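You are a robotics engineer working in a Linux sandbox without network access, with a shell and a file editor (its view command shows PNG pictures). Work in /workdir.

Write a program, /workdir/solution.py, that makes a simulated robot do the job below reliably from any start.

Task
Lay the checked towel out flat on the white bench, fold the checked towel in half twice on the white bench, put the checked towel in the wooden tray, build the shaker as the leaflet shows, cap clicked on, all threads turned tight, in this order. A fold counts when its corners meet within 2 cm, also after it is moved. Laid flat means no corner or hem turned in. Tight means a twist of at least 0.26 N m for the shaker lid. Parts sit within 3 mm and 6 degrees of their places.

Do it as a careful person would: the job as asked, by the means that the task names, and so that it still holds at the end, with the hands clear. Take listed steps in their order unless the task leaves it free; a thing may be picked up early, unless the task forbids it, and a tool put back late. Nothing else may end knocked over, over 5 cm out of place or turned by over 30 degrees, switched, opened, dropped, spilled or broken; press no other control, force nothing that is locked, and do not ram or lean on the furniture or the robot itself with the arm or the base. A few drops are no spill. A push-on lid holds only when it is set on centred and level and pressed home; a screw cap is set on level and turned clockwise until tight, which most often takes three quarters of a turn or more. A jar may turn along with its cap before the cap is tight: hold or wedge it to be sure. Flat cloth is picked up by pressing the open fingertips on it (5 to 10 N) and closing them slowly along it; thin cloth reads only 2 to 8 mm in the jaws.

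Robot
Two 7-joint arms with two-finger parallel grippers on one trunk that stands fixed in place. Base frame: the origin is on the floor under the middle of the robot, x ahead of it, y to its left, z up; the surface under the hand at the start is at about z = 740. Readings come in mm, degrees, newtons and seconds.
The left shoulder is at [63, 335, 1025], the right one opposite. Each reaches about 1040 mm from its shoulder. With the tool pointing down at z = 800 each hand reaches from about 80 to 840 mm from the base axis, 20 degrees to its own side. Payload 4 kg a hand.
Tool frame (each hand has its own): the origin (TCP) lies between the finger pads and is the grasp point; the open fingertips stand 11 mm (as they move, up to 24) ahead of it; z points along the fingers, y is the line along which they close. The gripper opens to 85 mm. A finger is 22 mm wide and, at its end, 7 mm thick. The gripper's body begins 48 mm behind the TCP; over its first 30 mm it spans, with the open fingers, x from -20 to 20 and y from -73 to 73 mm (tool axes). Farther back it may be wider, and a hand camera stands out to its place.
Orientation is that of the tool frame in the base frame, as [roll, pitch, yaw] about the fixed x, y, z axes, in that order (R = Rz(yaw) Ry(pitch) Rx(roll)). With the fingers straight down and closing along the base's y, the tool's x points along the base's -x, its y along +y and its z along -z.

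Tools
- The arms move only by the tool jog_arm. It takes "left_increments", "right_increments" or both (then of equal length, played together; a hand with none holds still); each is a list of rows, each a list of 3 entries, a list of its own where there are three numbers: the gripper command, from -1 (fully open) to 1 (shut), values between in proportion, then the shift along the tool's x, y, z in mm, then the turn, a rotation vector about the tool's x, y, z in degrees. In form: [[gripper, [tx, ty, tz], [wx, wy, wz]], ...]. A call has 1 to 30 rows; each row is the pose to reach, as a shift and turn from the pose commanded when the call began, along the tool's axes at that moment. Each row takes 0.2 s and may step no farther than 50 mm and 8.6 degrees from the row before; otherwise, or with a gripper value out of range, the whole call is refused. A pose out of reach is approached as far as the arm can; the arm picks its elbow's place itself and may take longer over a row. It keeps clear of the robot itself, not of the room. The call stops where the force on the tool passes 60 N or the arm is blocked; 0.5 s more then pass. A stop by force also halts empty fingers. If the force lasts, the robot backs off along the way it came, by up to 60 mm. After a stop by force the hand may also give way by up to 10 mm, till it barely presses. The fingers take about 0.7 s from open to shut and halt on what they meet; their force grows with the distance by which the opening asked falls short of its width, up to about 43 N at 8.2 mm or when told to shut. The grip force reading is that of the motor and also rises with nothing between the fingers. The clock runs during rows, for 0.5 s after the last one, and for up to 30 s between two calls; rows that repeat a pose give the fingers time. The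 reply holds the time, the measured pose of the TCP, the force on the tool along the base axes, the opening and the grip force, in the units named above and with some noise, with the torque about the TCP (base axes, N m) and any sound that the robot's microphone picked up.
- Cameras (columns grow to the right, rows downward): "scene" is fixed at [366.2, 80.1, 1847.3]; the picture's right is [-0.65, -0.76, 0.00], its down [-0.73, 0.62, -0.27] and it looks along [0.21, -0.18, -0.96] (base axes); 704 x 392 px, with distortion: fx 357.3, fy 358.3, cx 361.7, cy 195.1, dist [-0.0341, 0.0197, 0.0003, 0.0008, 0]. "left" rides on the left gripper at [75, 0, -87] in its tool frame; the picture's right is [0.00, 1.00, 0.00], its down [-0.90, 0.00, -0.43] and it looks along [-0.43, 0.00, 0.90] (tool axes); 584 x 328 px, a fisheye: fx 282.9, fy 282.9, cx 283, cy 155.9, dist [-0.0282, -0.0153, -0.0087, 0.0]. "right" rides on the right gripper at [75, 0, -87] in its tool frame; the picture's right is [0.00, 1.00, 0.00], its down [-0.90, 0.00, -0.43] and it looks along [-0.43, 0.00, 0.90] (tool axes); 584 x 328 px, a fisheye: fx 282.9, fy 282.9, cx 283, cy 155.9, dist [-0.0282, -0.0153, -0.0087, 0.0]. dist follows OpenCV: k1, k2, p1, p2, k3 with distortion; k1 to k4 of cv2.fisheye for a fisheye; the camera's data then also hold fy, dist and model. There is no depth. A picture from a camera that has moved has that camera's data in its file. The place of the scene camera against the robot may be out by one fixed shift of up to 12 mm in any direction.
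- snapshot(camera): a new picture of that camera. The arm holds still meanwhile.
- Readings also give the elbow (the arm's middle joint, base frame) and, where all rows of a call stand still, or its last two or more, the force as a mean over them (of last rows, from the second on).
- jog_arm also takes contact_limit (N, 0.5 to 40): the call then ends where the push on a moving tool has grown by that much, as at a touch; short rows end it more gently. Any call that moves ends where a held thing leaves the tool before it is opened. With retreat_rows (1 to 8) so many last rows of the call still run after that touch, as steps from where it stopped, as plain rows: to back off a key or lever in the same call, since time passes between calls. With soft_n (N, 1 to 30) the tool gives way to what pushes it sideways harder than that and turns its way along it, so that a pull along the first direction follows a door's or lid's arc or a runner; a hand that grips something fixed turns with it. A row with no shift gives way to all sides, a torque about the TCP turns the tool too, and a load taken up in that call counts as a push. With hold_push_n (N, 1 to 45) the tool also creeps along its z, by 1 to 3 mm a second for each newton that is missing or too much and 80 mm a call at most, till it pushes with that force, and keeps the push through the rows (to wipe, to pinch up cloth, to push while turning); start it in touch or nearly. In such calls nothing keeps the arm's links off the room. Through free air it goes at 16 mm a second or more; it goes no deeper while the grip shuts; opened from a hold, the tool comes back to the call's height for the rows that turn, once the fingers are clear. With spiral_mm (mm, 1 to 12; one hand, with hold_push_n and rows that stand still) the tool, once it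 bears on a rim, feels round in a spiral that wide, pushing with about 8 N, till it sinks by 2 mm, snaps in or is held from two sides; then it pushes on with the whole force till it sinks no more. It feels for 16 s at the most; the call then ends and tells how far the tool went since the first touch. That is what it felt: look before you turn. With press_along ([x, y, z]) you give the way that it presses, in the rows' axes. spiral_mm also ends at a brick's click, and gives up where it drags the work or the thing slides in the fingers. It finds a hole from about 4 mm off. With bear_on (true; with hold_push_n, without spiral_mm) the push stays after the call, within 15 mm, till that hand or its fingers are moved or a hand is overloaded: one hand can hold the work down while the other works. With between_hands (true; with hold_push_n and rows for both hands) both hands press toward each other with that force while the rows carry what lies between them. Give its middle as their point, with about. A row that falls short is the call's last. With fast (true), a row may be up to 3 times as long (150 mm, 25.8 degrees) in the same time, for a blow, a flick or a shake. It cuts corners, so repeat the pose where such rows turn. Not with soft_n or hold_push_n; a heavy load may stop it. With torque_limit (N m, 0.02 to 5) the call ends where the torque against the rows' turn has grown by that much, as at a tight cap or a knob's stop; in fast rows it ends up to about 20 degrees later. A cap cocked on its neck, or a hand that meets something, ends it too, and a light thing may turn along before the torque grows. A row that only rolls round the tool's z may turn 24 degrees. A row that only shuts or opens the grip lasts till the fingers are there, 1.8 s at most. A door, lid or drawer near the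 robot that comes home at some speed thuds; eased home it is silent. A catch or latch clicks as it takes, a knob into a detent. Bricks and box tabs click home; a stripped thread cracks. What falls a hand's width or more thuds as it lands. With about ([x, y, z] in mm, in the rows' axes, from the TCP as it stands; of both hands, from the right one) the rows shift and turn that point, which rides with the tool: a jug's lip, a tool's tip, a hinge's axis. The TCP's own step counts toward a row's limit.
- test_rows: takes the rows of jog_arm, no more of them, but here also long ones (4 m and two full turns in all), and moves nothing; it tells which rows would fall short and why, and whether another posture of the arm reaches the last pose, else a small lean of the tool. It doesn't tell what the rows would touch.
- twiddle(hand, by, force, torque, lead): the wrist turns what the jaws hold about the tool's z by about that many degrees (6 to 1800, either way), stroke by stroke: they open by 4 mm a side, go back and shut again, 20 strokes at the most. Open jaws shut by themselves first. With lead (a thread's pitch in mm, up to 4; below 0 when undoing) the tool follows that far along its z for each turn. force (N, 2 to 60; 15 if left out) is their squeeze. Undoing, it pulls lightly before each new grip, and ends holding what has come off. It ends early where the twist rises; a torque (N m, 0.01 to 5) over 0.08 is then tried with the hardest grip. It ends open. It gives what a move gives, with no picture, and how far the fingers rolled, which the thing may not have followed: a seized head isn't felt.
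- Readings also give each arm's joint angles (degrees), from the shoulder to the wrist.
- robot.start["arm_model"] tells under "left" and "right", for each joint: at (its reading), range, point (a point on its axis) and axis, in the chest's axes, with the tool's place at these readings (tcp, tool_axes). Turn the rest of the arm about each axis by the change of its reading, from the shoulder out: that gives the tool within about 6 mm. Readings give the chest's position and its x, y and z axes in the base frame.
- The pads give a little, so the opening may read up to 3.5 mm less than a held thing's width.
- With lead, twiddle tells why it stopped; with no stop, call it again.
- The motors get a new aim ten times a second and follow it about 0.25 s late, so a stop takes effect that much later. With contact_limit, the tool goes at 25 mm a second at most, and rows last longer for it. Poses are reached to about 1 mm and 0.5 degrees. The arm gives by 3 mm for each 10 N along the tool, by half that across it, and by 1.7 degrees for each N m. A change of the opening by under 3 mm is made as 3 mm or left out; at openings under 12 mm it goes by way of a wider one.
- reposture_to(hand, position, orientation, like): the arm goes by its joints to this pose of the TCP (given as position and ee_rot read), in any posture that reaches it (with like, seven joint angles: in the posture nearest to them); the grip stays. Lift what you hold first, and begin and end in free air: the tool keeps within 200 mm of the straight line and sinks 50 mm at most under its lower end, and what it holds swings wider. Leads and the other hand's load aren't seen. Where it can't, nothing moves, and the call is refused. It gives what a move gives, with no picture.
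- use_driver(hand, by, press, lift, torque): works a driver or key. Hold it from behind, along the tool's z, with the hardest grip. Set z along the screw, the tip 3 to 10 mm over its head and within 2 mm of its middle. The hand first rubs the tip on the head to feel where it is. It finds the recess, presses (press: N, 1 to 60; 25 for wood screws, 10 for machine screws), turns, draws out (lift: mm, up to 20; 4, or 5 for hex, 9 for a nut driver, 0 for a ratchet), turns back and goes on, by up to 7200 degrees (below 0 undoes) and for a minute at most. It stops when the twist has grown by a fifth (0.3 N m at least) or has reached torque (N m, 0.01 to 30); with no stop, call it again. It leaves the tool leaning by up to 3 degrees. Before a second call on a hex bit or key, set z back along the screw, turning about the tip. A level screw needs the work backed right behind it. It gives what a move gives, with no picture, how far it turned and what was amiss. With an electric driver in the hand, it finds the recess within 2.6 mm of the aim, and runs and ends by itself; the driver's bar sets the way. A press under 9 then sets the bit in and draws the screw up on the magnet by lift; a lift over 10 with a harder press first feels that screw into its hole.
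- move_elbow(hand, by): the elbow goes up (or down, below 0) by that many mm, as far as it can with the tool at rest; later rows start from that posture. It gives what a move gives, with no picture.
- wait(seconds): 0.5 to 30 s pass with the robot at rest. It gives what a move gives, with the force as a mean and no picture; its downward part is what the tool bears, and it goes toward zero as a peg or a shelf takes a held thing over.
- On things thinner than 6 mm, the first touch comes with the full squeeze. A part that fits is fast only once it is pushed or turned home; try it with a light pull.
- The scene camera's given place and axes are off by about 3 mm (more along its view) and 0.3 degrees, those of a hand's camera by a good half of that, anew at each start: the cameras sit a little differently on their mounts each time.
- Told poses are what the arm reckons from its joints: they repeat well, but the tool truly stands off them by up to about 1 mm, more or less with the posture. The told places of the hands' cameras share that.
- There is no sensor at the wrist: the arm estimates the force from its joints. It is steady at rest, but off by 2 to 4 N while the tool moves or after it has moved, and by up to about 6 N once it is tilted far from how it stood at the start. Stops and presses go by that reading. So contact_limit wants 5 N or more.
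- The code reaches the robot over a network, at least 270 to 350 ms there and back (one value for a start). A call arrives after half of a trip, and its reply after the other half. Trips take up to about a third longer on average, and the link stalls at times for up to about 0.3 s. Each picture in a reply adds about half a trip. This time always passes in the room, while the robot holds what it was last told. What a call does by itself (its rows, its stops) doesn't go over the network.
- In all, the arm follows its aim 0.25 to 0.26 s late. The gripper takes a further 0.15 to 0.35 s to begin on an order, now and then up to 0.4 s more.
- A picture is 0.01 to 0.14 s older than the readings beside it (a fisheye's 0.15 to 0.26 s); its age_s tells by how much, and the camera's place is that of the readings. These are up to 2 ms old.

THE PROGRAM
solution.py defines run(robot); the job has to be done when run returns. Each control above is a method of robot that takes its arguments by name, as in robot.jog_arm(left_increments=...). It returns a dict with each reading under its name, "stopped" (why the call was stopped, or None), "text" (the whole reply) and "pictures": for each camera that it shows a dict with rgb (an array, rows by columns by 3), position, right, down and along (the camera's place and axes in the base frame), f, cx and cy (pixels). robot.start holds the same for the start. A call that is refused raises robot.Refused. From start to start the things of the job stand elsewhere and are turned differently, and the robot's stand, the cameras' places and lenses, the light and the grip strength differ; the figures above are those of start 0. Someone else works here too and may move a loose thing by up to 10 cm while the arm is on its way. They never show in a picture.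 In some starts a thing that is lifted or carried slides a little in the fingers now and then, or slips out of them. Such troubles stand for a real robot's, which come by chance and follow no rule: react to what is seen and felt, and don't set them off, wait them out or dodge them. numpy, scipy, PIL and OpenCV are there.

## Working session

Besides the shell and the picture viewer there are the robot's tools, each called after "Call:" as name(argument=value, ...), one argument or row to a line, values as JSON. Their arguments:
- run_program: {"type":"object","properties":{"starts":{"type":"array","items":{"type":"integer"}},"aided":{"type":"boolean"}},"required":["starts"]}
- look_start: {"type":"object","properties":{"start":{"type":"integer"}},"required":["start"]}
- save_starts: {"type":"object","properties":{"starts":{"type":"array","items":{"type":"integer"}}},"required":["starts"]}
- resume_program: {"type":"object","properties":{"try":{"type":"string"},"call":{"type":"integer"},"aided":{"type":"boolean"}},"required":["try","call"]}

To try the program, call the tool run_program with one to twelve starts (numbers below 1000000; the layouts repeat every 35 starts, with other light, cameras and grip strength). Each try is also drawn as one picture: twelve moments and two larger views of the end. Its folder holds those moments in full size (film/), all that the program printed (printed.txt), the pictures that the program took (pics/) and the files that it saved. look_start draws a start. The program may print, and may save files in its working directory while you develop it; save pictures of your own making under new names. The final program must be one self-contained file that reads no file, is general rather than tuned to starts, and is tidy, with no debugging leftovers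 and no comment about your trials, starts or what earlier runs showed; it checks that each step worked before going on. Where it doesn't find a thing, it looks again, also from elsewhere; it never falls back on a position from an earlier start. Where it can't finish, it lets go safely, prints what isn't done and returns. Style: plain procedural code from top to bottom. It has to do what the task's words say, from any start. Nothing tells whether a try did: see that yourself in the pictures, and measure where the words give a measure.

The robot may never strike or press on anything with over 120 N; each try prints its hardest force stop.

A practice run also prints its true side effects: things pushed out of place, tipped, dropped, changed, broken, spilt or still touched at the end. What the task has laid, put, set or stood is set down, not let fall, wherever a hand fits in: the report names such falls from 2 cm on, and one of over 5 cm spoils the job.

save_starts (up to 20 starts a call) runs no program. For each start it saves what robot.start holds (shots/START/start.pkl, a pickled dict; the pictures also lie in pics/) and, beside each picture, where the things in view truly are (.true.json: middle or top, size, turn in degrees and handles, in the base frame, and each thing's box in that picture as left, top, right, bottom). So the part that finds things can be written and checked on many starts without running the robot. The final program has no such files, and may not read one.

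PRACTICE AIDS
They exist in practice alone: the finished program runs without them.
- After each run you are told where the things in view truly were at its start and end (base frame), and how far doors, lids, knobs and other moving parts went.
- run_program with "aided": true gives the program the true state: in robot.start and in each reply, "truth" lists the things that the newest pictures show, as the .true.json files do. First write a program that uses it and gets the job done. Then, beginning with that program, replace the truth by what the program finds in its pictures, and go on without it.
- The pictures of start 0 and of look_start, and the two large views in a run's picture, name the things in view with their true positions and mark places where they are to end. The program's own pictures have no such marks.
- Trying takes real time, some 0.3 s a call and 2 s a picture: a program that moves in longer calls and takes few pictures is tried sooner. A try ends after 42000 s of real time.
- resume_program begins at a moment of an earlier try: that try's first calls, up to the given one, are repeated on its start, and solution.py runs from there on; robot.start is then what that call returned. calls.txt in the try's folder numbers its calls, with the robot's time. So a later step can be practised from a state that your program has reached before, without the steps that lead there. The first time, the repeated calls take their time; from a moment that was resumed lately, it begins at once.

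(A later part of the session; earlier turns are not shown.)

```bash
cd /workdir && cat t21.py
```

```text
def scoop(h, p, yaw, inward, g0, inset, thick, push=6, share=0.5):
    def at(g, lead=0):
        tilt = min(10, math.degrees(math.asin(min(1, thick / (g + 7)))))
        AIM[h] = (yaw, np.cross(np.r_[inward, 0], UP) * tilt)
        return (*tip_pose(h, np.r_[p + inward * (inset - g0 / 2 + (g0 - g) * share), 749.0], *AIM[h], g), max(13, g - lead))
    top = at(g0)
    glide({h: (top[0] + 50 * UP, top[1])}, g0)
    play({h: line(pos(h), rot(h), *top, n=3) + [top] * 2})
    f = float(np.clip(push + force(h)[2], 4, 16))
    play({h: [top] * 3 + [at(g, 5) for g in np.linspace(g0, 13, int((g0 - 13) / 5) + 1)]}, hold_push_n=f, press_along=[float(a) for a in -rot(h)[2]])
    clamp([h])
    log('   NIP scoop', gap(h), S["last"][h + "_finger_force"])
    return gap(h) > 1.2



def check_at(L, i, j):
    I, P = np.array(list(L), float), np.array(list(L.values()))
    axes = np.linalg.lstsq(np.c_[I, np.ones(len(I))], P, rcond=None)[0][:2]
    k = (abs(I - [i, j]) @ [1, 2]).argmin()
    return P[k] + ([i, j] - I[k]) @ axes, unit(axes[0]), unit(axes[1])


def rod_ends():
    L = lattice(S['pics'], 748); I = np.array(list(L))
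    i1 = max(i for i in I[:, 0] if (I[:, 0] == i).sum() >= 4); j0 = min(j for j in I[:, 1] if (I[:, 1] == j).sum() >= 3)
    a, u, w = check_at(L, i1, j0 + 7); b = check_at(L, i1, j0)[0]
    w = unit(a - b)
    log('   >> rod', a, b, len(L), (i1, j0 + 7) in L)
    return a + 5 * w + 3 * u, b - 32 * w + 3 * u, w


def end_check(pic, guess, u, w, side):
    dots = [p for p in dark_checks(pic, 744) if np.linalg.norm(p - guess) < 125]
    paired = [p for p in dots if any(abs(np.linalg.norm(p - q) - PITCH) < 6 and (p - q) @ u * side > 30 for q in dots)]
    paired = [p for p in paired if np.linalg.norm(p - guess) < 75]
    if not paired: return None
    p = max(paired, key=lambda p: p @ (u * side - w))
    q = min(dots, key=lambda q: np.linalg.norm(p - q - u * side * PITCH))
    return p, unit(p - q) * side


def side_pose(h, t, phi):
    psi = 0
    while psi < 30 and np.linalg.norm(t - 333 * (rotv([phi, 0, 0]) @ rotv([0, psi, 0]) @ down(0))[:, 2] - SHOULDER[h]) < 312:
        psi += 0.5
    return lean(h, t + 24 * UP, 0, Rot.from_matrix(rotv([phi, 0, 0]) @ rotv([0, psi, 0])).as_rotvec(degrees=True))


def by_finger(t, r, g, side):
    return t - r[:, 2] * tip_reach(g) + side * r[:, 1] * g / 2, r, g


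def under_grip(h, p, inward, r, b, room, g0, out=16):
    side = np.sign(r[:2, 1] @ inward)
    slope = r[:2, 2] @ inward / -r[2, 2]
    along = (r[:2, 2] - inward * (r[:2, 2] @ inward)) / -r[2, 2]
    at = lambda s, z, g: by_finger(np.r_[p + inward * s + along * (748 - z), z], r, g, side)
    s1 = min(b * slope / math.hypot(1, slope), room)
    z0 = 741 - 0.38 * min(room + 3, 28) - s1 / slope if room else 746
    first = at(-out, z0 - 4 if room else z0, g0)
    move(h, first[0] + [0, 0, 790 - z0], r, g0)
    path = line(pos(h), rot(h), *first, n=4) + [first] + line(first[0], r, *at(s1, z0, g0), n=3)
    if room: path += [at(min(s1 + (b - s1) * k * k, room), z0 + (747 - z0) * k, g0) for k in (0.25, 0.5, 0.75, 1, 1)]
    z = 747 if room else 746
    if b > room: path += [at(room + (b - room) * k, z, g0) for k in (0.25, 0.5, 0.75, 1, 1)]
    play({h: path})
    tw('under', h)
    play({h: [at(b, z, g) for g in (*np.linspace(g0, 13, 6)[1:], 13)] + [at(b, z, 0)] * 3})
    if S['last'][h + '_finger_force'] < 19: clamp([h])
    log('   NIP corner', gap(h), S["last"][h + "_finger_force"])


def carry(knots, n):
    paths = {}
    for h, curve in knots.items():
        t0 = tip(h)
        fix = Rot.from_matrix(rot(h) @ side_pose(h, t0, curve(0, t0)[1]).T).as_rotvec(degrees=True)
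        paths[h] = []
        for s in np.arange(1, n + 1) / n:
            t, phi = curve(s, t0)
            r = rotv(fix * (1 - s)) @ side_pose(h, t, phi)
            paths[h].append((t - 24 * r[:, 2], r, 0))
    play(paths)


def press(h, p, phi, n, via=785, keep=False):
    at = lambda q: (q - 24 * side_pose(h, q, phi)[:, 2], side_pose(h, q, phi), 0)
    top, low = at(np.r_[p, via]), at(np.r_[p, 755])
    play({h: [(pos(h) + UP * max(0, via - tip(h)[2]), rot(h), S[h]), top, top] + line(*top[:2], *low, n=2) + [low] * 2})
    play({h: [(pos(h), rot(h), 0)] * 5}, hold_push_n=float(np.clip(n + force(h)[2], 4, 30)), press_along=[float(a) for a in -rot(h)[2]], **({'bear_on': True} if keep else {}))
    log('   >> pressed at', tip(h))


def slide_off(h, way, g=13):
    t, r = tip(h), rot(h)
    return [by_finger(t, r, g, -1)] * 3 + [by_finger(t + [way * 5 * k, 0, 0], r, g, -1) for k in range(1, 10)] + [by_finger(t + [way * 45, 0, z], r, g, -1) for z in (25, 50)]


def smooth(h, p, n, sweep_in, force_n, keep=False):
    at = lambda q, z: (lambda r: (np.r_[q, z] - 24 * r[:, 2], r, 0))(side_pose(h, np.r_[q, z], 5))
    a = p + n * sweep_in
    path = [at(a, 805)] * 2 + [at(a, 780), at(a, 760), at(a, 754)] + [at(p + n * sweep_in * k, 754) for k in np.linspace(1, 0, int(sweep_in / 8) + 1)]
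    play({h: path})
    play({h: [(pos(h), rot(h), 0)] * 4}, hold_push_n=float(np.clip(force_n + force(h)[2], 4, 30)), press_along=[float(a) for a in -rot(h)[2]], **({'bear_on': True} if keep else {}))
    log('   >> pressed at', tip(h))


def fold2(o, v, T, edge):
    A, B, C, D = T
    RL, RR, w = rod_ends(); u = np.array([w[1], -w[0]])
    yl = max(A[1], D[1]); nr = (B + C) / 2; bite = v['bite']
    log('   >> ends', RL, RR, 'yl-RL', yl - RL[1], 'nr-RR', nr - RR)
    move('right', pos('right') + [0, -40, 0])
    q = np.array([edge + 5, yl + 20, 860])
    repose('left', q, side_pose('left', q, -28))
    under_grip('left', np.array([edge - 15, yl]), np.array([0, -1.]), side_pose('left', np.array([edge, yl, 740]), -28), bite, 99, 70)
    T = tw('c shut', 'left')[:, :2]
    log('   >> inx', tip('left')[0] - (T[0, 0] + T[3, 0]) / 2)
    q = np.r_[RL + [0, -150], 930]
    repose('right', q, lean('right', q, 0))
    q = np.r_[RL + [0, -20], 850]
    move('right', q, lean('right', q, 0), 50)
    f = end_check(snap('right'), RL - [3, 5], np.array([1., 0]), np.array([0, -1.]), 1)
    log('   >> RL seen', f and f[0] + [3, 5] - RL)
    if f and np.linalg.norm(f[0] + [3, 5] - RL) < 25: RL = f[0] + [3, 5]
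    g0, inset, thick, share = v['sc']
    for k in range(3):
        if scoop('right', RL - u * 12 + w * 4 * k, yaw_for(-w, 0), -w, g0 + 6 * k, inset + 6 * k, thick, 7, share): break
        let_go(['right'], g0, 40)
    tw('f2 scooped', 'right')
    if min(gap('left'), gap('right')) < 0.5: raise RuntimeError('no grip')
    span = np.linalg.norm((tip('right') - tip('left'))[:2]) + v['taut']
    log('   >> span', span, tip('right') - tip('left'))
    inl = {'left': bite, 'right': v['inl']}
    ye = max(min(S['rim'] - 212, o[1] - 345), nr[1] + 30); x0 = nr[0] + 13 + v['ex']
    def pair(x, y, z, far=None):
        dy = inl['right'] - inl['left'] if far is None else far - y
        return {'left': np.array([x, y, z]), 'right': np.array([x + math.sqrt(span ** 2 - dy ** 2), y + dy, z + 3])}
    def go(to, a, b, n):
        carry({h: (lambda s, t0, h=h: (t0 + (to[h] - t0) * s, a[h] + (b[h] - a[h]) * s)) for h in H}, n)
    L = lambda a, b: {'left': a, 'right': b}
    y = tip('left')[1] - 8
    go(pair(x0, y, 785, (y + tip('right')[1]) / 2), L(-28, 0), L(-20, -10), 6)
    go(pair(x0, ye + 255, 816), L(-20, -10), L(-10, -5), 8)
    tw('f2 dragged', 'left')
    go(pair(x0, ye + 182, 866), L(-10, -5), L(0, 0), 6)
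    T = tw('f2 top', 'left')[:, :2]; near = S['shot']['pictures']['left']; far = snap('right')
    e, n = np.array([1., 0]), np.array([0, 1.])
    g = end_check(near, np.array([nr[0] + 27, ye + 32]), e, n, -1); f = end_check(far, np.array([nr[0] + 228, ye + 32]), e, n, 1)
    c0 = T[2]; c1 = f[0] + e * 3 - n * 32 if f else c0 + [226, 0]
    log('   >> base', 'C-plan', c0 - [nr[0], ye], 'seen-C', g and g[0] - g[1] * 22 - n * 32 - c0, 'far-C', f and c1 - c0)
    e = unit(c1 - c0); n = np.array([-e[1], e[0]])
    end = c0 + e * 13 + n * (bite - v['over']); fy = (c1 + n * (inl['right'] - v['over']))[1]
    ll = L(v['lean'], 40); mid = L(v['lean'] * 0.8, 32)
    go(pair(end[0], end[1] + 140, 862, fy + 140), L(0, 0), L(0, 0), 2)
    go(pair(end[0], end[1] + v['pull'], 768, fy + v['pull']), L(0, 0), mid, 10)
    go(pair(end[0], end[1], v['z'], fy), mid, ll, 7)
    tw('f2 laid', 'left'); snap('right')
    how = v['rel']
    if how == 'both':
        play({'left': slide_off('left', -1), 'right': slide_off('right', 1)})
        tw('f2 open', 'left'); snap('right')
    elif how == 'far':
        play({'right': slide_off('right', 1)})
        smooth('right', c1 - e * 25 + n * 14, n, 40, 9, True)
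        tw('f2 far free', 'right')
        play({'left': slide_off('left', -1)})
        tw('f2 open', 'left')
    else:
        play({'left': slide_off('left', -1)})
        tw('f2 open', 'left')
        smooth('left', c0 + e * 22 + n * 16, n, v['sw'], 9, True)
        tw('f2 pinned', 'left')
        play({'right': slide_off('right', 1)})
        tw('f2 far free', 'right')
    if how != 'far':
        smooth('right', c1 - e * 25 + n * 14, n, 40, 9)
    if how != 'near' and v['sw']:
        smooth('left', c0 + e * 22 + n * 16, n, v['sw'], 9)
    play({h: [(pos(h) + UP * z, rot(h), 0) for z in (5, 15, 40)] for h in H})
    c = c0 + e * 113 + n * 78
    for h, q, b in (('left', np.r_[c + [0, 130], 930], (-25, 0, 0)), ('right', np.r_[c + [20, -110], 930], (20, 0, 0))):
        if h == 'left': move(h, pos(h) + [0, 130, 50])
        move(h, q, lean(h, q, 0, b), 60)
    T = tw('f2', 'left'); snap('right')
    return T[:, :2], c0, e, n


def stow(o, v, T, c0, e, n, edge):
    t = tru('linen tray', S['robot'].start)
    tc = np.array(t['top'][:2]); a = heading(t['yaw'] + 90)[:2]
    sp = c0 + e * v['sx'] + n * 157
    press('right', sp - n * v['back'], 25, 12, keep=True)
    tw('t pinned', 'left')
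    r = lean('left', np.r_[sp, 770], math.degrees(math.atan2(e[1], e[0])), np.r_[e, 0] * -v['L'])
    under_grip('left', sp, -n, r, v['b'], 0, 54, 16)
    tw('t pinched', 'left')
    move('right', pos('right') + [0, 0, 30], step=15); move('right', pos('right') + [0, -120, 150])
    d = np.array([-a[1], a[0]]); end = tc + d * (82 - v['b']) + a * (v['sx'] - 113); t0 = tip('left')[:2]
    AIM['left'] = (math.degrees(math.atan2(e[1], e[0])), np.r_[e, 0] * -v['L'])
    def bez(s, _):
        k = np.linalg.norm(end - t0) / 3
        q = (1 - s) ** 3 * t0 + 3 * s * (1 - s) ** 2 * (t0 + n * k * 0.5) + 3 * s * s * (1 - s) * (end - d * k * 1.8) + s ** 3 * end
        return np.r_[q, 752 + v['tz'] * min(1, s * 8, (1 - s) * 5 + 0.08)]
    sweep({'left': bez}, 26, {'left': t['yaw'] + 90}, {'left': np.r_[a, 0] * -25})
    tw('t laid', 'left')
    t, r = tip('left'), rot('left')
    side = np.sign(r[:2, 1] @ d)
    play({'left': [by_finger(t + np.r_[d, 0] * min(10, g * 0.5), r, g, -side) for g in (13, 13, 20, 26, 26)] + [by_finger(t + np.r_[d * (10 + 4 * k), 8 * k], r, 26, -side) for k in range(1, 8)]})
    q = np.r_[tc + [0, 0], 990]
    move('left', q, lean('left', q, 0), 85)
    tw('stowed', 'left')


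def main(robot):
    S1 = (44, 34, 2, 0.5)
    V = lambda rel, sw, lean, z, pull, over, taut, skew, ex, rin, sx, L, b, tz: dict(ex=ex, rin=rin, hem=(20, 46), un=0, hang=28, sc=S1, inl=24, bite=27, back=85, rel=rel, sw=sw, lean=lean, z=z, pull=pull, over=over, taut=taut, skew=skew, sx=sx, L=L, b=b, tz=tz)
    v = {0: V('near', 40, 35, 752, 45, 0, 2, 25, 25, 14, 113, 28, 26, 55), 9: V('near', 0, 35, 752, 45, 0, 2, 25, 25, 14, 90, 28, 26, 55), 24: V('near', 40, 35, 756, 60, 0, 5, 25, 25, -16, 113, 35, 30, 55), 1: V('near', 0, 35, 750, 45, 0, 5, 40, 15, 14, 90, 28, 32, 45),
         12: V('far', 0, 35, 752, 45, 0, 2, 25, 25, -16, 113, 28, 26, 45), 27: V('far', 40, 35, 752, 60, 0, 2, 45, 10, -16, 90, 35, 26, 55), 14: V('far', 0, 35, 756, 45, 0, 5, 15, 40, 14, 113, 28, 32, 55), 20: V('far', 40, 35, 750, 45, 0, 2, 30, 30, 14, 113, 35, 30, 45),
         11: V('both', 0, 35, 752, 45, 0, 2, 20, 30, -16, 113, 28, 26, 55), 17: V('both', 40, 35, 752, 45, 0, 2, 40, 20, 14, 90, 28, 26, 65), 16: V('both', 0, 35, 756, 60, 0, 5, 20, 30, 14, 113, 35, 26, 55), 22: V('near', 40, 35, 752, 45, 0, 2, 25, 25, 14, 113, 28, 26, 55)}[which(robot)]
    o = np.array(tru('white bench')['top'][:2])
    T, edge = unfold(o, v)
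    T = fold1(o, v, T, edge)
    stow(o, v, *fold2(o, v, T, edge), edge)
```

```bash
cd /workdir && cat sh.py && sed -n '/^def stow/,/^def main/p' t20.py
```

```text
PART = {'wire mixing ball': (38, 38, 60, 6), 'strainer': (9, 39, 24, 22), 'carry ring': (60, 8, 80, 1), 'shaker lid': (60, 38, 80, 5), 'spout cap': (27, 20, 48, 6)}


def where(name, cam='right'):
    S['n'] += 1
    S['shot'] = S['robot'].snapshot(camera=cam)
    t = tru(name, S['shot'])
    seen = t is not None
    t = t or S.setdefault('known', {}).get(name) or tru(name, S['robot'].start)
    S.setdefault('known', {}).update({k['name']: k for k in S['shot']['truth']})
    log('   AT', S['n'], name, t['centre'], t['tilt'], t['yaw'], t['foot_top_z'], seen)
    return t


def fly(h, p, r, g=None):
    p = np.array(p, float)
    if Rot.from_matrix(r @ rot(h).T).magnitude() > 0.9: repose(h, p, r)
    if g is not None or np.linalg.norm(p - pos(h)) > 5: move(h, p, r, g)


def jaws(h, g):
    play({h: [(pos(h), rot(h), g)]})


def sink(h, z, limit=6, step=2.5):
    move(h, np.r_[pos(h)[:2], z], step=step, contact_limit=limit)


def survey(o):
    fly('right', np.r_[o + [-190, -540], 1010], down(0), 85); where('shaker lid')
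    p = np.r_[o + [-60, -580], 1010]
    fly('right', p, lean('right', p, 0, (0, -20, 0))); return where('shaker bottle')


def fetch(name, c, yaw, z=930):
    size, tall, g, low = PART[name]
    p = np.r_[c[:2], z]
    fly('right', p, lean('right', p, yaw), g)
    t = where(name); c = np.array(t['centre'][:2])
    if name == 'carry ring':
        loop = heading(t['yaw'] + 90)[:2]; c = c - 13.5 * loop; yaw = (t['yaw'] + 90 + 90) % 180 - 90
        yaw -= float(np.clip(yaw, -25, 25))
    foot = t['foot_top_z'][0] if t['tilt'] < 5 else 746
    p = np.r_[c, foot + low + tip_reach(size)]
    r = lean('right', p + 60 * UP, yaw)
    p -= (r[:, 2] + UP) * 10
    fly('right', np.r_[p[:2], max(pos('right')[2] - 40, 860)], r) if name == 'carry ring' else None
    play({'right': line(pos('right'), rot('right'), p + 45 * UP, r, g) + line(p + 45 * UP, r, p, r, g, n=3) + [(p, r, g)]})
    jaws('right', 0)
    log('   GOT', name, gap('right'), pos('right') - p, force('right'))
    return p - np.r_[c, foot], r


def bring(to, z, r, top=960):
    p0 = pos('right'); p1 = np.r_[p0[:2], top]
    while np.linalg.norm(p1 - 309.5 * r[:, 2] - SHOULDER['right']) > 720: p1 -= 5 * heading(azimuth('right', p1))
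    p2 = np.r_[to, top]
    play({'right': line(p0, rot('right'), p1, r, 0, 35) + line(p1, r, p2, r, 0, 35) + line(p2, r, np.r_[to, z], r, 0, 25) + [(np.r_[to, z], r, 0)]})
    if gap('right') < 3: raise RuntimeError('slipped')


def stage(name, off, r, at, yaw):
    bring(at + off[:2], 740 + off[2] + 14, r, 850 if at[0] > 0 and S.get('low') else 930)
    sink('right', 740 + off[2] - 6)
    jaws('right', PART[name][2])
    return fetch(name, at, yaw, 880)


def stand_bottle(o, W, t):
    for k in range(3):
        c = np.array(t['centre'])
        if t['tilt'] < 20: break
        m = np.array([math.sin(math.radians(t['tilt'])), 0, math.cos(math.radians(t['tilt']))])
        az = (t['yaw'] + 90 + 90) % 180 - 90
        m = rotz(az) @ m
        p = c + m * 12
        over = np.r_[p[:2] - [20, 0], 950]
        fly('right', over, lean('right', over, az, (0, -12, 0)), 85); where('shaker bottle')
        want = t['tilt'] - 58
        for b in np.arange(want, -40, -1):
            r = rotz(az) @ rotv([0, b, 0]) @ down(0)
            if np.linalg.norm(p - 309.5 * r[:, 2] - SHOULDER['right']) < 716: break
        alpha = t['tilt'] - b
        log('   >> alpha', alpha, 'lean', b, 'az', az)
        p = p - r[:, 2] * 2
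        move('right', p - r[:, 2] * 70, r); move('right', p, r, step=15); jaws('right', 0)
        move('right', p + [-25, 0, 90], step=20)
        if alpha < 76:
            r1 = rotv([0, -alpha, 0]) @ down(0); r1 = rotz(-10) @ r1
            z = 740 + 87
        else:
            r1 = rotv([0, 90 - alpha, 0]) @ down(0); z = 740 + 31
        at = np.array([max(W[0] + 60, 560), W[1]]) if alpha < 76 else np.array([min(W[0], 520), W[1] - 20])
        move('right', np.r_[at, 890], r1, step=30); snap('right')
        move('right', np.r_[at, z + 16], step=20); sink('right', z - 10)
        jaws('right', 85)
        move('right', pos('right') - rot('right')[:, 2] * 60 + 10 * UP, step=20)
        move('right', np.r_[pos('right')[:2], 1000]); move('right', np.r_[at + [10, 0], 1000], down(0))
        t = where('shaker bottle')
    fly('right', np.r_[c[:2], 990], lean('right', np.r_[c[:2], 990], 0), 85)
    t = where('shaker bottle'); c = np.array(t['centre'][:2])
    move('right', np.r_[c, 925], down(0)); move('right', np.r_[c, 858], step=15); jaws('right', 0)
    off = pos('right')[2] - t['foot_top_z'][0]
    bring(W, 740 + off + 12, down(0), 915); sink('right', 740 + off - 6)
    jaws('right', 85)
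    move('right', np.r_[W, 990], step=35)


def shaker(o):
    W = np.array([min(o[0] - 100, 580), o[1] - 320])
    a = -85
    r = rotv(heading(a - 90) * 60) @ down(a + 180)
    repose('left', np.r_[W + [0, 190], 930], r)
    stand_bottle(o, W, survey(o))
    where('shaker bottle')
    p = np.r_[W - heading(a)[:2] * 6, 803]
    move('left', p - r[:, 2] * 80, r, 85); move('left', p, r, step=15); jaws('left', 0); snap('left')
    W = np.array(where('shaker bottle')['centre'][:2])
    at = W + [-50, -115]
    known = lambda name: np.array((S['known'].get(name) or tru(name, S['robot'].start))['centre'])
    def away(name):
        jaws('right', PART[name][2] - 8); move('right', np.r_[W, 990], step=30); where(name)
    name = 'wire mixing ball'
    off, r = fetch(name, known(name), 0)
    bring(W + off[:2], 892 + tip_reach(38), r, 940); snap('right'); away(name)
    name = 'strainer'
    off, r = fetch(name, known(name), 0)
    bring(W + off[:2], 896 + off[2], r, 910 + off[2]); snap('right'); sink('right', 864 + off[2]); log('   SEAT', name, pos('right')[2] - off[2]); away(name)
    name = 'carry ring'
    off, r = fetch(name, known(name), 0)
    bring(W + off[:2], 900 + off[2], r, 925 + off[2]); snap('right'); sink('right', 858 + off[2]); log('   SEAT', name, pos('right')[2] - off[2])
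    if pos('right')[2] - off[2] > 880:
        play({'right': [(pos('right'), rot('right'), 0)] * 3}, hold_push_n=10, spiral_mm=5); log('   SEAT', name, pos('right')[2] - off[2]); sink('right', 858 + off[2]); log('   SEAT', name, pos('right')[2] - off[2])
    snap('right'); away(name)
    name = 'shaker lid'
    off, r = stage(name, *fetch(name, known(name), 0), at, 0)
    bring(W + off[:2], 900 + off[2], r, 918 + off[2]); snap('right'); sink('right', 872 + off[2]); log('   SEAT', name, pos('right')[2] - off[2])
    if pos('right')[2] - off[2] > 885:
        play({'right': [(pos('right'), rot('right'), 0)] * 3}, hold_push_n=10, spiral_mm=5); log('   SEAT', name, pos('right')[2] - off[2])
    where(name)
    for k in range(3):
        note(S['robot'].twiddle(hand='right', by=1080, force=20, torque=0.42, lead=S['lead']), ['right', 'left'])
        where(name)
        if S['last']['stopped']: break
    S['right'] = 76; move('right', np.r_[W, 990], step=30); where(name)
    name = 'spout cap'
    off, r = stage(name, *fetch(name, known(name), 0), at, 0)
    bring(W + off[:2], 920 + off[2], r, 935 + off[2]); snap('right'); sink('right', 894 + off[2]); log('   SEAT', name, pos('right')[2] - off[2])
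    play({'right': [(pos('right'), rot('right'), 0)] * 5}, hold_push_n=40, spiral_mm=5); log('   SEAT', name, pos('right')[2] - off[2])
    where(name); away(name)
    jaws('left', 85); move('left', pos('left') - rot('left')[:, 2] * 110); snap('left')


def shaker_only(robot):
    o = np.array(tru('white bench')['top'][:2]); S['lead'] = (3, 4)[which(robot) % 2]
    if joints("right")[1] < 0 or S["last"]["right_elbow"][1] < -450:
        note(S["robot"].move_elbow(hand="right", by=120), ["right"])
    repose('right', [450, -400, 1050], down(0))
    take({'left': (o + [-130, -300], -60, Z0)}, (58, 64))
    tc = np.array(tru('linen tray', robot.start)['top'][:2])
    sweep({'left': straight(np.r_[o + [-130, -300], 1120])}, 9)
    sweep({'left': straight(np.r_[tc + [0, 60], 1120])}, 9)
    sweep({'left': straight(np.r_[tc + [0, 40], 830])}, 8)
    let_go(['left'], 50, 140)
    shaker(o)
def stow(o, v, T, c0, e, n, edge):
    t = tru('linen tray', S['robot'].start)
    tc = np.array(t['top'][:2]); a = heading(t['yaw'] + 90)[:2]
    S['psi'] = 0
    if v['how'] == 'spine':
        sp = c0 + e * 118 + n * 157
        press('right', sp - n * v['back'], 25, 12, keep=True)
        under_grip('left', sp, -n, side_pose('left', np.r_[sp, 750], -v['L']), v['b'], 0, 54, 16)
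        tw('t pinched', 'left')
        move('right', pos('right') + [0, 0, 30], step=15); move('right', pos('right') + [0, -150, 150])
        d = np.array([-a[1], a[0]]); end = tc + d * (82 - v['b']); t0 = tip('left')[:2]
        AIM['left'] = (0, (-v['L'], 0, 0))
        def bez(s, _):
            k = np.linalg.norm(end - t0) / 3
            q = (1 - s) ** 3 * t0 + 3 * s * (1 - s) ** 2 * (t0 + [0, k * 0.5]) + 3 * s * s * (1 - s) * (end - d * k * 1.8) + s ** 3 * end
            return np.r_[q, 750 + 62 * min(1, s * 6, (1 - s) * 5 + 0.12)]
        sweep({'left': bez}, 24, {'left': t['yaw'] + 90}, {'left': (-15, 0, 0)})
        way = d
    else:
        hem = T[:, 0].min()
        if v['how'] == 'push':
            p = c0 + e * 226 + n * 78
            dist = hem - (edge - 26)
            at = lambda x, z: (*tip_pose('right', np.array([x, p[1], z]), 0, Z0, 70), 70)
            play({'right': [at(p[0] + 28, 800), at(p[0] + 28, 770), at(p[0] + 28, 750), at(p[0] + 28, 742), at(p[0] + 28, 742)] + [at(x, 742) for x in np.linspace(p[0] + 28, p[0] + 11 - dist, 12)] + [at(p[0] + 11 - dist, 742), at(p[0] + 18 - dist, 750), at(p[0] + 18 - dist, 790)]})
            T = tw('t pushed', 'right')[:, :2]
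            hem = T[:, 0].min()
        y = T[:, 1].mean() + v['gy']
        room = edge - hem - 3
        log('   >> room', room)
        if room < 3: raise RuntimeError('no overhang')
        if v['back']: press('right', np.array([hem + v['back'], y - 15]), 20, 10, keep=True)
        else: move('right', pos('right') + [30, -150, 100])
        r = rotv([0, -v['L'], 0]) @ down(-90)
        move('left', np.array([edge + 10, y + 60, 880]), r, 80)
        under_grip('left', np.array([hem, y]), np.array([1., 0]), r, v['b'], room, 80, 8)
        tw('t pinched', 'left')
        if v['back']: move('right', pos('right') + [0, 0, 30], step=15); move('right', pos('right') + [30, -190, 150])
        AIM['left'] = (-90, (0, -v['L'], 0))
        t0 = tip('left')
        sweep({'left': trail([t0[0] + 170, t0[1], 1005], 0.8)}, 14, bases={'left': Z0})
        way = -a if tc[0] > 520 else a
        sweep({'left': straight(np.r_[tc - way * 112, 1005])}, 14, {'left': t['yaw']})
        tw('t hang', 'scene')
        sweep({'left': straight(np.r_[tc - way * 112, 975])}, 3)
        sweep({'left': trail(np.r_[tc + way * (113 - v['b']), 757], 1.3)}, 18, bases={'left': (0, 15 * way[0], 0)})
    tw('t laid', 'left')
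    t, r = tip('left'), rot('left')
    side = np.sign(r[:2, 1] @ way)
    play({'left': [by_finger(t + np.r_[way, 0] * min(10, g * 0.5), r, g, -side) for g in (13, 13, 20, 26, 26)] + [by_finger(t + np.r_[way * (10 + 3 * k), 9 * k], r, 26, -side) for k in range(1, 7)]})
    q = np.r_[tc + [0, 40], 990]
    move('left', q, lean('left', q, -90), 85)
    tw('stowed', 'left')


def towel(robot):
    S1 = (44, 34, 2, 0.5)
    V = lambda bite, h, lean, over, wipe, press, pin, up, how, hem2, back, L, b, gy: dict(hem=(20, 46), un=0, hang=28, sc=S1, inl=22, zl=758, leanl=15, bite=bite, h=h, lean=lean, over=over, wipe=wipe, press=press, pin=pin, up=up, how=how, hem2=hem2, back=back, L=L, b=b, gy=gy)
    P0, P1, P3 = (), (205,), (205, 120, 35)
    v = {0: V(27, 0.75, 40, (0, 4), 14, P0, 1, 1, 'push', 15, 75, 33, 22, 78), 9: V(27, 0.75, 40, (0, 4), 14, P3, 1, 1, 'push', 15, 0, 33, 22, 55), 24: V(27, 0.75, 40, (0, 4), 0, P1, 1, 4, 'push', 15, 75, 30, 22, 55),
         1: V(27, 0.65, 40, (0, 4), 14, P3, 1, 4, 'push', 15, 0, 33, 24, 78), 12: V(27, 0.75, 30, (0, 4), 0, P0, 0, 4, 'edge', -12, 75, 33, 22, 78), 7: V(27, 0.65, 40, (0, 4), 14, P3, 1, 1, 'edge', -12, 75, 38, 24, 55),
         27: V(27, 0.85, 40, (0, 4), 14, P1, 1, 1, 'edge', -16, 75, 33, 22, 55), 14: V(27, 0.75, 40, (0, 4), 0, P3, 0, 4, 'edge', -12, 65, 33, 24, 78), 2: V(27, 0.75, 40, (0, 4), 14, P3, 1, 1, 'push', 15, 75, 33, 22, 78),
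         20: V(27, 0.75, 40, (0, 4), 14, P3, 1, 1, 'spine', 30, 75, 35, 26, 0), 11: V(27, 0.65, 40, (0, 4), 14, P0, 1, 1, 'spine', 20, 75, 28, 26, 0), 17: V(27, 0.75, 40, (0, 4), 0, P1, 1, 4, 'spine', 30, 80, 35, 34, 0)}[which(robot)]
    o = np.array(tru('white bench')['top'][:2])
    T, edge = unfold(o, v)
    T = fold1(o, v, T, edge)
    stow(o, v, *fold2(o, v, T, edge), edge)


def main(robot):
```

```bash
cd /workdir && cat eyes.py && cat eyes2.py
```

```text
TOP = 740.0
PITCH = 39.0


def bent(pic, angle):
    """Distance from the picture's centre, in focal lengths, of a ray at this angle to the camera's axis."""
    k = pic["dist"]
    return angle * (1 + k[0] * angle ** 2 + k[1] * angle ** 4 + k[2] * angle ** 6 + k[3] * angle ** 8)


def project(pic, points):
    d = np.asarray(points, float) - pic["position"]
    x, y, z = d @ np.array(pic["right"]), d @ np.array(pic["down"]), d @ np.array(pic["along"])
    r = np.hypot(x, y) + 1e-9
    scale = bent(pic, np.minimum(np.arctan2(r, z), 1.3)) / r
    return np.stack([pic["cx"] + pic["f"] * scale * x, pic["cy"] + pic["fy"] * scale * y], -1)


def prepared(pic, opening):
    """A hand camera's picture with the bench scaled to white, and with the pixels that the fingers leave free."""
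    rgb = pic["rgb"].astype(np.float32)
    middle = rgb[:190, 70:-70].reshape(-1, 3)
    low, high = np.percentile(middle.min(1), (55, 92))
    white = np.median(middle[(middle.min(1) >= low) & (middle.min(1) <= high)], 0)
    y, x = np.indices(rgb.shape[:2])
    x, y = (x - pic["cx"]) / pic["f"], (y - pic["cy"]) / pic["fy"]
    angles = np.linspace(0, 1.3, 100)
    angle = np.interp(np.hypot(x, y), bent(pic, angles), angles)
    z = np.hypot(x, y) / np.tan(angle + 1e-9) + 1e-9
    back = np.maximum(0.90 * y + 0.43 * z, 1e-6)
    ahead = 64 * (0.90 * z - 0.43 * y) / back - 87
    hidden = (ahead < -38) | (ahead < tip_reach(opening) + 4) & (86 * abs(x) / back > opening / 2 - 4)
    return dict(pic, rgb=rgb / white, free=~hidden & (angle < 0.98))


def sample(pic, points, image=None):
    """The picture's values at a grid of points; nan where it does not show them."""
    uv = project(pic, points).astype(np.float32)
    image = (pic["rgb"] if image is None else image).astype(np.float32)
    image[~pic["free"]] = math.nan
    return cv2.remap(image, uv[..., 0], uv[..., 1], cv2.INTER_LINEAR, borderValue=(math.nan,) * 3)


def grid(centre, half, z, step):
    a = np.arange(-half, half + step / 2, step)
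    x, y = np.meshgrid(centre[0] + a, centre[1] + a, indexing="ij")
    return np.stack([x, y, np.full_like(x, z)], -1)


def disc(mm, step=2.0):
    n = int(mm / step) | 1
    return cv2.getStructuringElement(cv2.MORPH_ELLIPSE, (n, n))


def ramp(v, low, high):
    return np.clip((v - low) / (high - low), 0, 1).astype(np.float32)


def hue(pic, name):
    """How much each pixel has the colour of a thing, from 0 to 1."""
    rgb = cv2.GaussianBlur(pic["rgb"], (0, 0), 0.7)
    r, g, b = np.moveaxis(rgb / (rgb.sum(-1, keepdims=True) + 0.15), -1, 0)
    if name == "cap":
        return ramp(g - b, 0.06, 0.2) * ramp(g - r, 0.0, 0.04)
    if name == "ring":
        return cv2.morphologyEx(ramp(r - b, 0.08, 0.3) * ramp(r - g, 0.04, 0.14), cv2.MORPH_TOPHAT, disc(44))
    if name == "lid":
        return ramp(b - r, 0.08, 0.2) * ramp(b - g, 0.04, 0.1)
    if name == "bottle":
        return ramp(np.minimum(g, b) - r, 0.02, 0.06) * ramp(g - b, -0.07, -0.04)
    if name == "tray":
        return ramp(r - b, 0.08, 0.16) * ramp(g - b, 0.0, 0.03)
    plain = 1 - ramp(np.ptp(rgb, axis=-1) / (rgb.mean(-1) + 0.1), 0.25, 0.45)
    if name == "strainer":
        return np.log(rgb.mean(-1) + 0.1) * plain
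    grey = np.log(rgb.mean(-1) + 0.1)
    return np.minimum(abs(grey - cv2.medianBlur(grey, 5)) + abs(grey - cv2.GaussianBlur(grey, (0, 0), 2)) / 2, 0.15) * cv2.erode(plain, disc(14)) / 0.15


def band(inner, outer, step, reach):
    r = np.linalg.norm(grid((0, 0), reach, 0, step), axis=-1)
    k = ramp(r, inner - step / 2, inner + step / 2) ** (inner > 0) * (1 - ramp(r, outer - step / 2, outer + step / 2))
    return k / k.sum()


LOOKS = {"ball": (19, (9, 18), (23, 28), 0.2), "strainer": (22, (20, 25), (8, 17), 0.45), "ring": (6, (26, 30), (14, 23), 0.3),
         "lid": (14, (0, 29), (33, 39), 0.5), "cap": (10, (0, 13), (16, 21), 0.5)}


def spot(pic, name, centre, half, foot=TOP + 4, allowed=None):
    """The best match of a small part in a picture: its place and how clear it is (1 is the least that counts)."""
    height, inside, outside, least = LOOKS[name]
    points = grid(centre, half + 42, foot + height, 1.5)
    like = sample(pic, points, hue(pic, name))
    seen = np.isfinite(like).astype(np.float32)
    plus, minus = band(*inside, 1.5, 42), band(*outside, 1.5, 42)
    mean = lambda image, kernel: cv2.filter2D(image, -1, kernel, borderType=cv2.BORDER_CONSTANT)
    like = np.nan_to_num(like)
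    score = mean(like, plus) / (mean(seen, plus) + 1e-6) - mean(like, minus) / (mean(seen, minus) + 1e-6)
    good = (mean(seen, plus) > 0.9) & (mean(seen, minus) > 0.7) & (np.linalg.norm(points[..., :2] - centre[:2], axis=-1) < half)
    if allowed:
        good &= allowed(points)
    score = np.where(good, score, 0)
    i, j = np.unravel_index(score.argmax(), score.shape)
    near = np.linalg.norm(points - points[i, j], axis=-1) < 7
    weight = np.maximum(score[near] - 0.85 * score[i, j], 0) + 1e-9
    return weight @ points[near][:, :2] / weight.sum(), score[i, j] / least


def loop_heading(pic, centre, z):
    """The direction in which the ring's loop stands out."""
    turns = np.arange(0, 360, 5)
    like = sample(pic, np.array([[np.r_[centre, z] + r * heading(a) for r in range(36, 56, 2)] for a in turns]), hue(pic, "ring"))
    total = np.nansum(like, 1) @ np.array([heading(a) for a in turns])
    return math.degrees(math.atan2(total[1], total[0]))


def bottle_axis(tilt, az):
    return heading(az) * math.sin(math.radians(tilt)) + UP * math.cos(math.radians(tilt))


def bottle_middle(x, y, tilt):
    return np.array([x, y, TOP + 2 + 75 * math.cos(math.radians(tilt)) + 29 * math.sin(math.radians(tilt))])


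def bottle_misfit(views, x, y, tilt, az):
    """How badly the outline of a bottle in this pose matches the teal in the pictures: -1 is a perfect match."""
    axis, side = bottle_axis(tilt, az), heading(az + 90)
    turn = np.linspace(0, 2 * math.pi, 24, endpoint=False)[:, None]
    circle = np.cos(turn) * side + np.sin(turn) * np.cross(axis, side)
    shell = bottle_middle(x, y, tilt) + np.vstack([r * circle + along * axis for along, r in ((-75, 29), (50, 29), (75, 26.5))])
    gain = total = 0
    for pic, like in views:
        outline = np.zeros(like.shape, np.uint8)
        cv2.fillConvexPoly(outline, cv2.convexHull(np.int32(project(pic, shell) * 16)), 255, cv2.LINE_AA, 4)
        outline = outline * pic["free"] / np.float32(255)
        gain += np.sum(outline * (2 * like - 1))
        total += like.sum()
    return -gain / max(total, 1)


def bottle_pose(pics, centre, half, allowed):
    """Fits a cylinder to the teal: its middle, its tilt, the heading of its mouth, and whether it matches at all."""
    points = grid(centre, half, TOP + 30, 3.0)
    views, blobs = [], []
    for pic in pics:
        like = hue(pic, "bottle") * pic["free"]
        blob = cv2.morphologyEx(np.uint8(like > 0.5), cv2.MORPH_CLOSE, disc(30))
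        count, labels = cv2.connectedComponents(cv2.morphologyEx(blob, cv2.MORPH_OPEN, disc(30)))
        found = [(sample(pic, points, labels == k) > 0.5) & allowed(points) for k in range(1, count)]
        if found and max(map(np.sum, found)) > 150:
            k = np.argmax(list(map(np.sum, found)))
            contours = cv2.findContours(np.uint8(labels == k + 1), cv2.RETR_EXTERNAL, cv2.CHAIN_APPROX_SIMPLE)[0]
            body = cv2.drawContours(np.zeros_like(blob), contours, -1, 1, -1)
            views.append((pic, np.maximum(like * cv2.dilate(body, disc(14)), cv2.erode(body, disc(10)))))
            blobs.append((pic["position"][:2], points[found[k]][:, :2]))
    if not views:
        return None
    eye, blob = max(blobs, key=lambda b: len(b[1]))
    c = blob.mean(0)
    long_way = np.linalg.svd(blob - c, full_matrices=False)[2][0]
    az = math.degrees(math.atan2(long_way[1], long_way[0]))

    def fit(pose, start, steps):
        f = minimize(lambda v: bottle_misfit(views, *pose(v)), start, method="Nelder-Mead",
                     options=dict(initial_simplex=np.vstack([start, start + np.diag(steps)]), xatol=0.3, fatol=1e-3, maxfev=170))
        return f.fun, pose(f.x)
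    fits = [fit(lambda v: (*v, 0, 0), c + (eye - c) * 0.2, (12, 12))]
    if fits[0][0] > -0.88:
        fits += [fit(lambda v: (*v[:2], np.clip(v[2], 50, 90), v[3]), np.r_[c, 80, a], (15, 15, -20, 12)) for a in (az, az + 180)]
    misfit, (x, y, tilt, az) = min(fits)
    middle = bottle_middle(x, y, tilt)
    if tilt > 78:
        ends = np.array([[middle + 20 * UP + heading(az) * way * k for k in range(52, 66)] for way in (1, -1)])
        shade = np.nanmean([np.nanmean(sample(pic, ends), (1, 2)) for pic, _ in views], 0)
        tilt, az = 90, az + 180 * (shade[0] < shade[1])
    return (middle, tilt, (az + 180) % 360 - 180, misfit) if misfit < -0.5 else None


def dark_checks(pic, z):
    """Where the dark squares of the towel's pattern lie."""
    points = grid(np.array(pic["position"]) + 60 * np.array(pic["along"]), 330, z, 2.0)
    grey = sample(pic, points).mean(-1)
    seen = np.isfinite(grey)
    grey = cv2.GaussianBlur(np.where(seen, grey, 0.9), (0, 0), 1.3)
    lows = (grey <= cv2.erode(grey, np.ones((9, 9)))) & (cv2.erode(np.uint8(seen), np.ones((7, 7))) > 0)
    lows[:12] = lows[-12:] = lows[:, :12] = lows[:, -12:] = False
    turn = np.arange(24) * math.pi / 12
    found = []
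    for i, j in np.argwhere(lows):
        ring = grey[np.round(i + 8 * np.cos(turn)).astype(int), np.round(j + 8 * np.sin(turn)).astype(int)]
        if grey[i, j] < 0.52 * np.median(ring) and np.percentile(ring, 20) > 1.45 * grey[i, j]:
            weight = np.maximum(0.6 * grey[i, j] + 0.4 * np.percentile(ring, 20) - grey[i - 4:i + 5, j - 4:j + 5], 0)
            found.append(np.tensordot(weight, points[i - 4:i + 5, j - 4:j + 5, :2]) / weight.sum())
    return found


def lattice(pics, z):
    """The largest patch of dark squares in rows and columns: {(row, column): place}, rows counted away from the robot, columns to the left."""
    dots = []
    for pic in pics:
        for p in dark_checks(pic, z):
            twin = [k for k, q in enumerate(dots) if np.linalg.norm(p - q) < 14]
            if twin:
                dots[twin[0]] = (dots[twin[0]] + p) / 2
            else:
                dots.append(p)
    dots = np.array(dots).reshape(-1, 2)
    best, tried = {}, set()
    for seed in range(len(dots)):
        d = dots - dots[seed]
        d = d[abs(np.linalg.norm(d, axis=1) - PITCH) < 5]
        if seed in tried or len(d) != 4:
            continue
        axes = np.array([d[d[:, 0].argmax()], d[d[:, 1].argmax()]])
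        if abs(np.linalg.det(axes)) < 0.85 * PITCH ** 2 or axes[0, 0] < 0.85 * PITCH:
            continue
        cells, used, todo = {(0, 0): dots[seed]}, {seed}, [(0, 0)]
        for i, j in todo:
            for step in ((1, 0), (-1, 0), (0, 1), (0, -1)):
                cell = (i + step[0], j + step[1])
                miss = np.linalg.norm(dots - cells[i, j] - step @ axes, axis=1)
                k = miss.argmin()
                if cell not in cells and k not in used and miss[k] < 11:
                    cells[cell] = dots[k]
                    used.add(k)
                    todo.append(cell)
        tried |= used
        best = max(best, cells, key=len)
    if len(best) < 12:
        return {}
    index = np.array(list(best))
    right = max(range(index[:, 1].min(), index[:, 1].max()), key=lambda j: ((index[:, 1] >= j) & (index[:, 1] < j + 8)).sum() + 2 * (index[:, 1] == j).sum())
    far = max((i for i in index[:, 0] if (index[:, 0] == i).sum() >= 5), default=index[:, 0].max())
    return {(far - i, j - right): p for (i, j), p in best.items() if i <= far and 0 <= j - right < 8}


def check_at(cells, row, column):
    """The place of a square, reckoned from the nearest ones seen, and the towel's two directions there."""
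    index, places = np.array(list(cells), float), np.array(list(cells.values()))
    away = abs(index - [row, column]) @ [1, 1.5]
    weight = 1 / (1 + away[:, None] ** 2 / 9)
    axes = np.linalg.lstsq(np.c_[index, np.ones(len(index))] * weight, places * weight, rcond=None)[0][:2]
    k = away.argmin()
    return places[k] + ([row, column] - index[k]) @ axes, -unit(axes[0]), unit(axes[1])


def towel_outline(pics, centre, half):
    """Points of the bench that the towel covers."""
    points = grid(centre, half, TOP + 3, 2.0)
    dots = np.array([p for pic in pics for p in dark_checks(pic, TOP + 3)]).reshape(-1, 2)
    apart = np.linalg.norm(dots[:, None] - dots, axis=-1)
    dots = dots[(abs(apart - PITCH) < 6).sum(1) >= 2]
    cover = np.zeros(points.shape[:2], np.uint8)
    for i, j in np.int32((dots - points[0, 0, :2]) / 2):
        cv2.circle(cover, (j, i), 15, 1, -1)
    count, labels, stats, _ = cv2.connectedComponentsWithStats(cover)
    if count < 2 or stats[1:, 4].max() < 5000:
        return None
    return points[labels == 1 + stats[1:, 4].argmax()][:, :2]


def line_strength(pics, origin, turn, xs, ys):
    """For lines across the bench at these distances from origin: the share of each that shows an edge."""
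    x, y = np.meshgrid(xs, ys, indexing="ij")
    points = np.r_[origin, TOP] + x[..., None] * heading(turn) + y[..., None] * heading(turn + 90)
    shares = []
    for pic in pics:
        shade = cv2.GaussianBlur(np.log(sample(pic, points) + 0.1), (3, 5), 0)
        step = abs(np.gradient(shade, axis=0)).max(-1) / (xs[1] - xs[0])
        seen = np.isfinite(step)
        shares.append((np.where(seen, np.tanh(step / 0.03), 0).sum(1), seen.sum(1)))
    return sum(s[0] for s in shares) / np.maximum(sum(s[1] for s in shares), len(ys) / 2)


def front_edge(pics, y, near, far):
    """The x of the bench's front edge, between near and far: the last clear edge that runs right across."""
    found = []
    for pic in pics:
        xs = np.arange(near, far, 1.0)
        share = line_strength([pic], (0, y), 0, xs, np.arange(-130, 131, 3.0))
        if share.max() > 0.6:
            k = np.flatnonzero(share > 0.85 * share.max())[-1]
            weight = np.maximum(share - 0.7 * share.max(), 0) * (abs(xs - xs[k]) < 9)
            found.append(weight @ xs / weight.sum())
    return np.mean(found) if found and np.ptp(found) < 12 else None


def leaflet_foot(pics, y, near, far):
    """The first long edge behind the work: a function that gives its x at any y."""
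    xs = np.arange(near, far, 2.0)
    turns = np.arange(-24, 25, 1.5)
    share = np.array([line_strength(pics, (0, y) + heading(0)[:2] * near, a, xs - near, np.arange(-150, 151, 5.0)) for a in turns])
    if share.max() < 0.55:
        return lambda at: far + 0 * at
    best = share.max(1).argmax()
    x = xs[np.flatnonzero(share[best] > 0.5 * share.max())[0]]
    a = math.radians(turns[best])
    return lambda at: near + (x - near) / math.cos(a) - math.tan(a) * (at - y)


def tray_pose(pics, centre, edge):
    """The middle of the tray and the heading of its long side."""
    points = grid(centre, 360, TOP + 20, 4.0)
    likes = np.array([sample(pic, points, hue(pic, "tray")) for pic in pics])
    seen = np.isfinite(likes) & (points[..., 0] > edge + 15)
    like = np.where(seen, 2 * likes - 1, 0).sum(0) / np.maximum(seen.sum(0), 1)
    plate = grid((0, 0), 200, 0, 4.0)
    best = (0,)
    for turn in np.arange(-45, 45, 1.5):
        out = np.maximum(abs(plate @ heading(turn)) - 145, abs(plate @ heading(turn + 90)) - 110)
        kernel = np.clip(-out / 2, -1, 1) * (out < 16) * np.where(out < -16, 0.3, 1)
        score = cv2.filter2D(np.float32(like), -1, np.float32(kernel / abs(kernel).sum()), borderType=cv2.BORDER_CONSTANT)
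        i, j = np.unravel_index(score.argmax(), score.shape)
        best = max(best, (score[i, j], turn, i, j))
    return (points[best[2:]][:2], best[1], best[0]) if best[0] > 0.3 else None


def hem_reach(pics, cells, row, way):
    """How far the stripes run on beyond the outer row of squares, column by column."""
    reach = []
    for column in range(8):
        p, u, w = check_at(cells, row, column)
        points = np.array([[np.r_[p + way * u * k + w * s, TOP + 3] for s in range(-16, 17, 2)] for k in range(10, 46, 2)])
        pic = max(pics, key=lambda q: (np.isfinite(sample(q, points)).sum(), -np.linalg.norm(q["position"][:2] - p)))
        grey = sample(pic, points).mean(-1)
        sides = grey[:, -3:].mean(1) if column < 7 else grey[:, :3].mean(1)
        stripe = grey[:, 5:12].min(1) < 0.8 * np.minimum(sides, grey[:, :3].mean(1))
        reach.append(8 + 2 * np.argmin(np.r_[stripe, False]))
    return np.array(reach)
```

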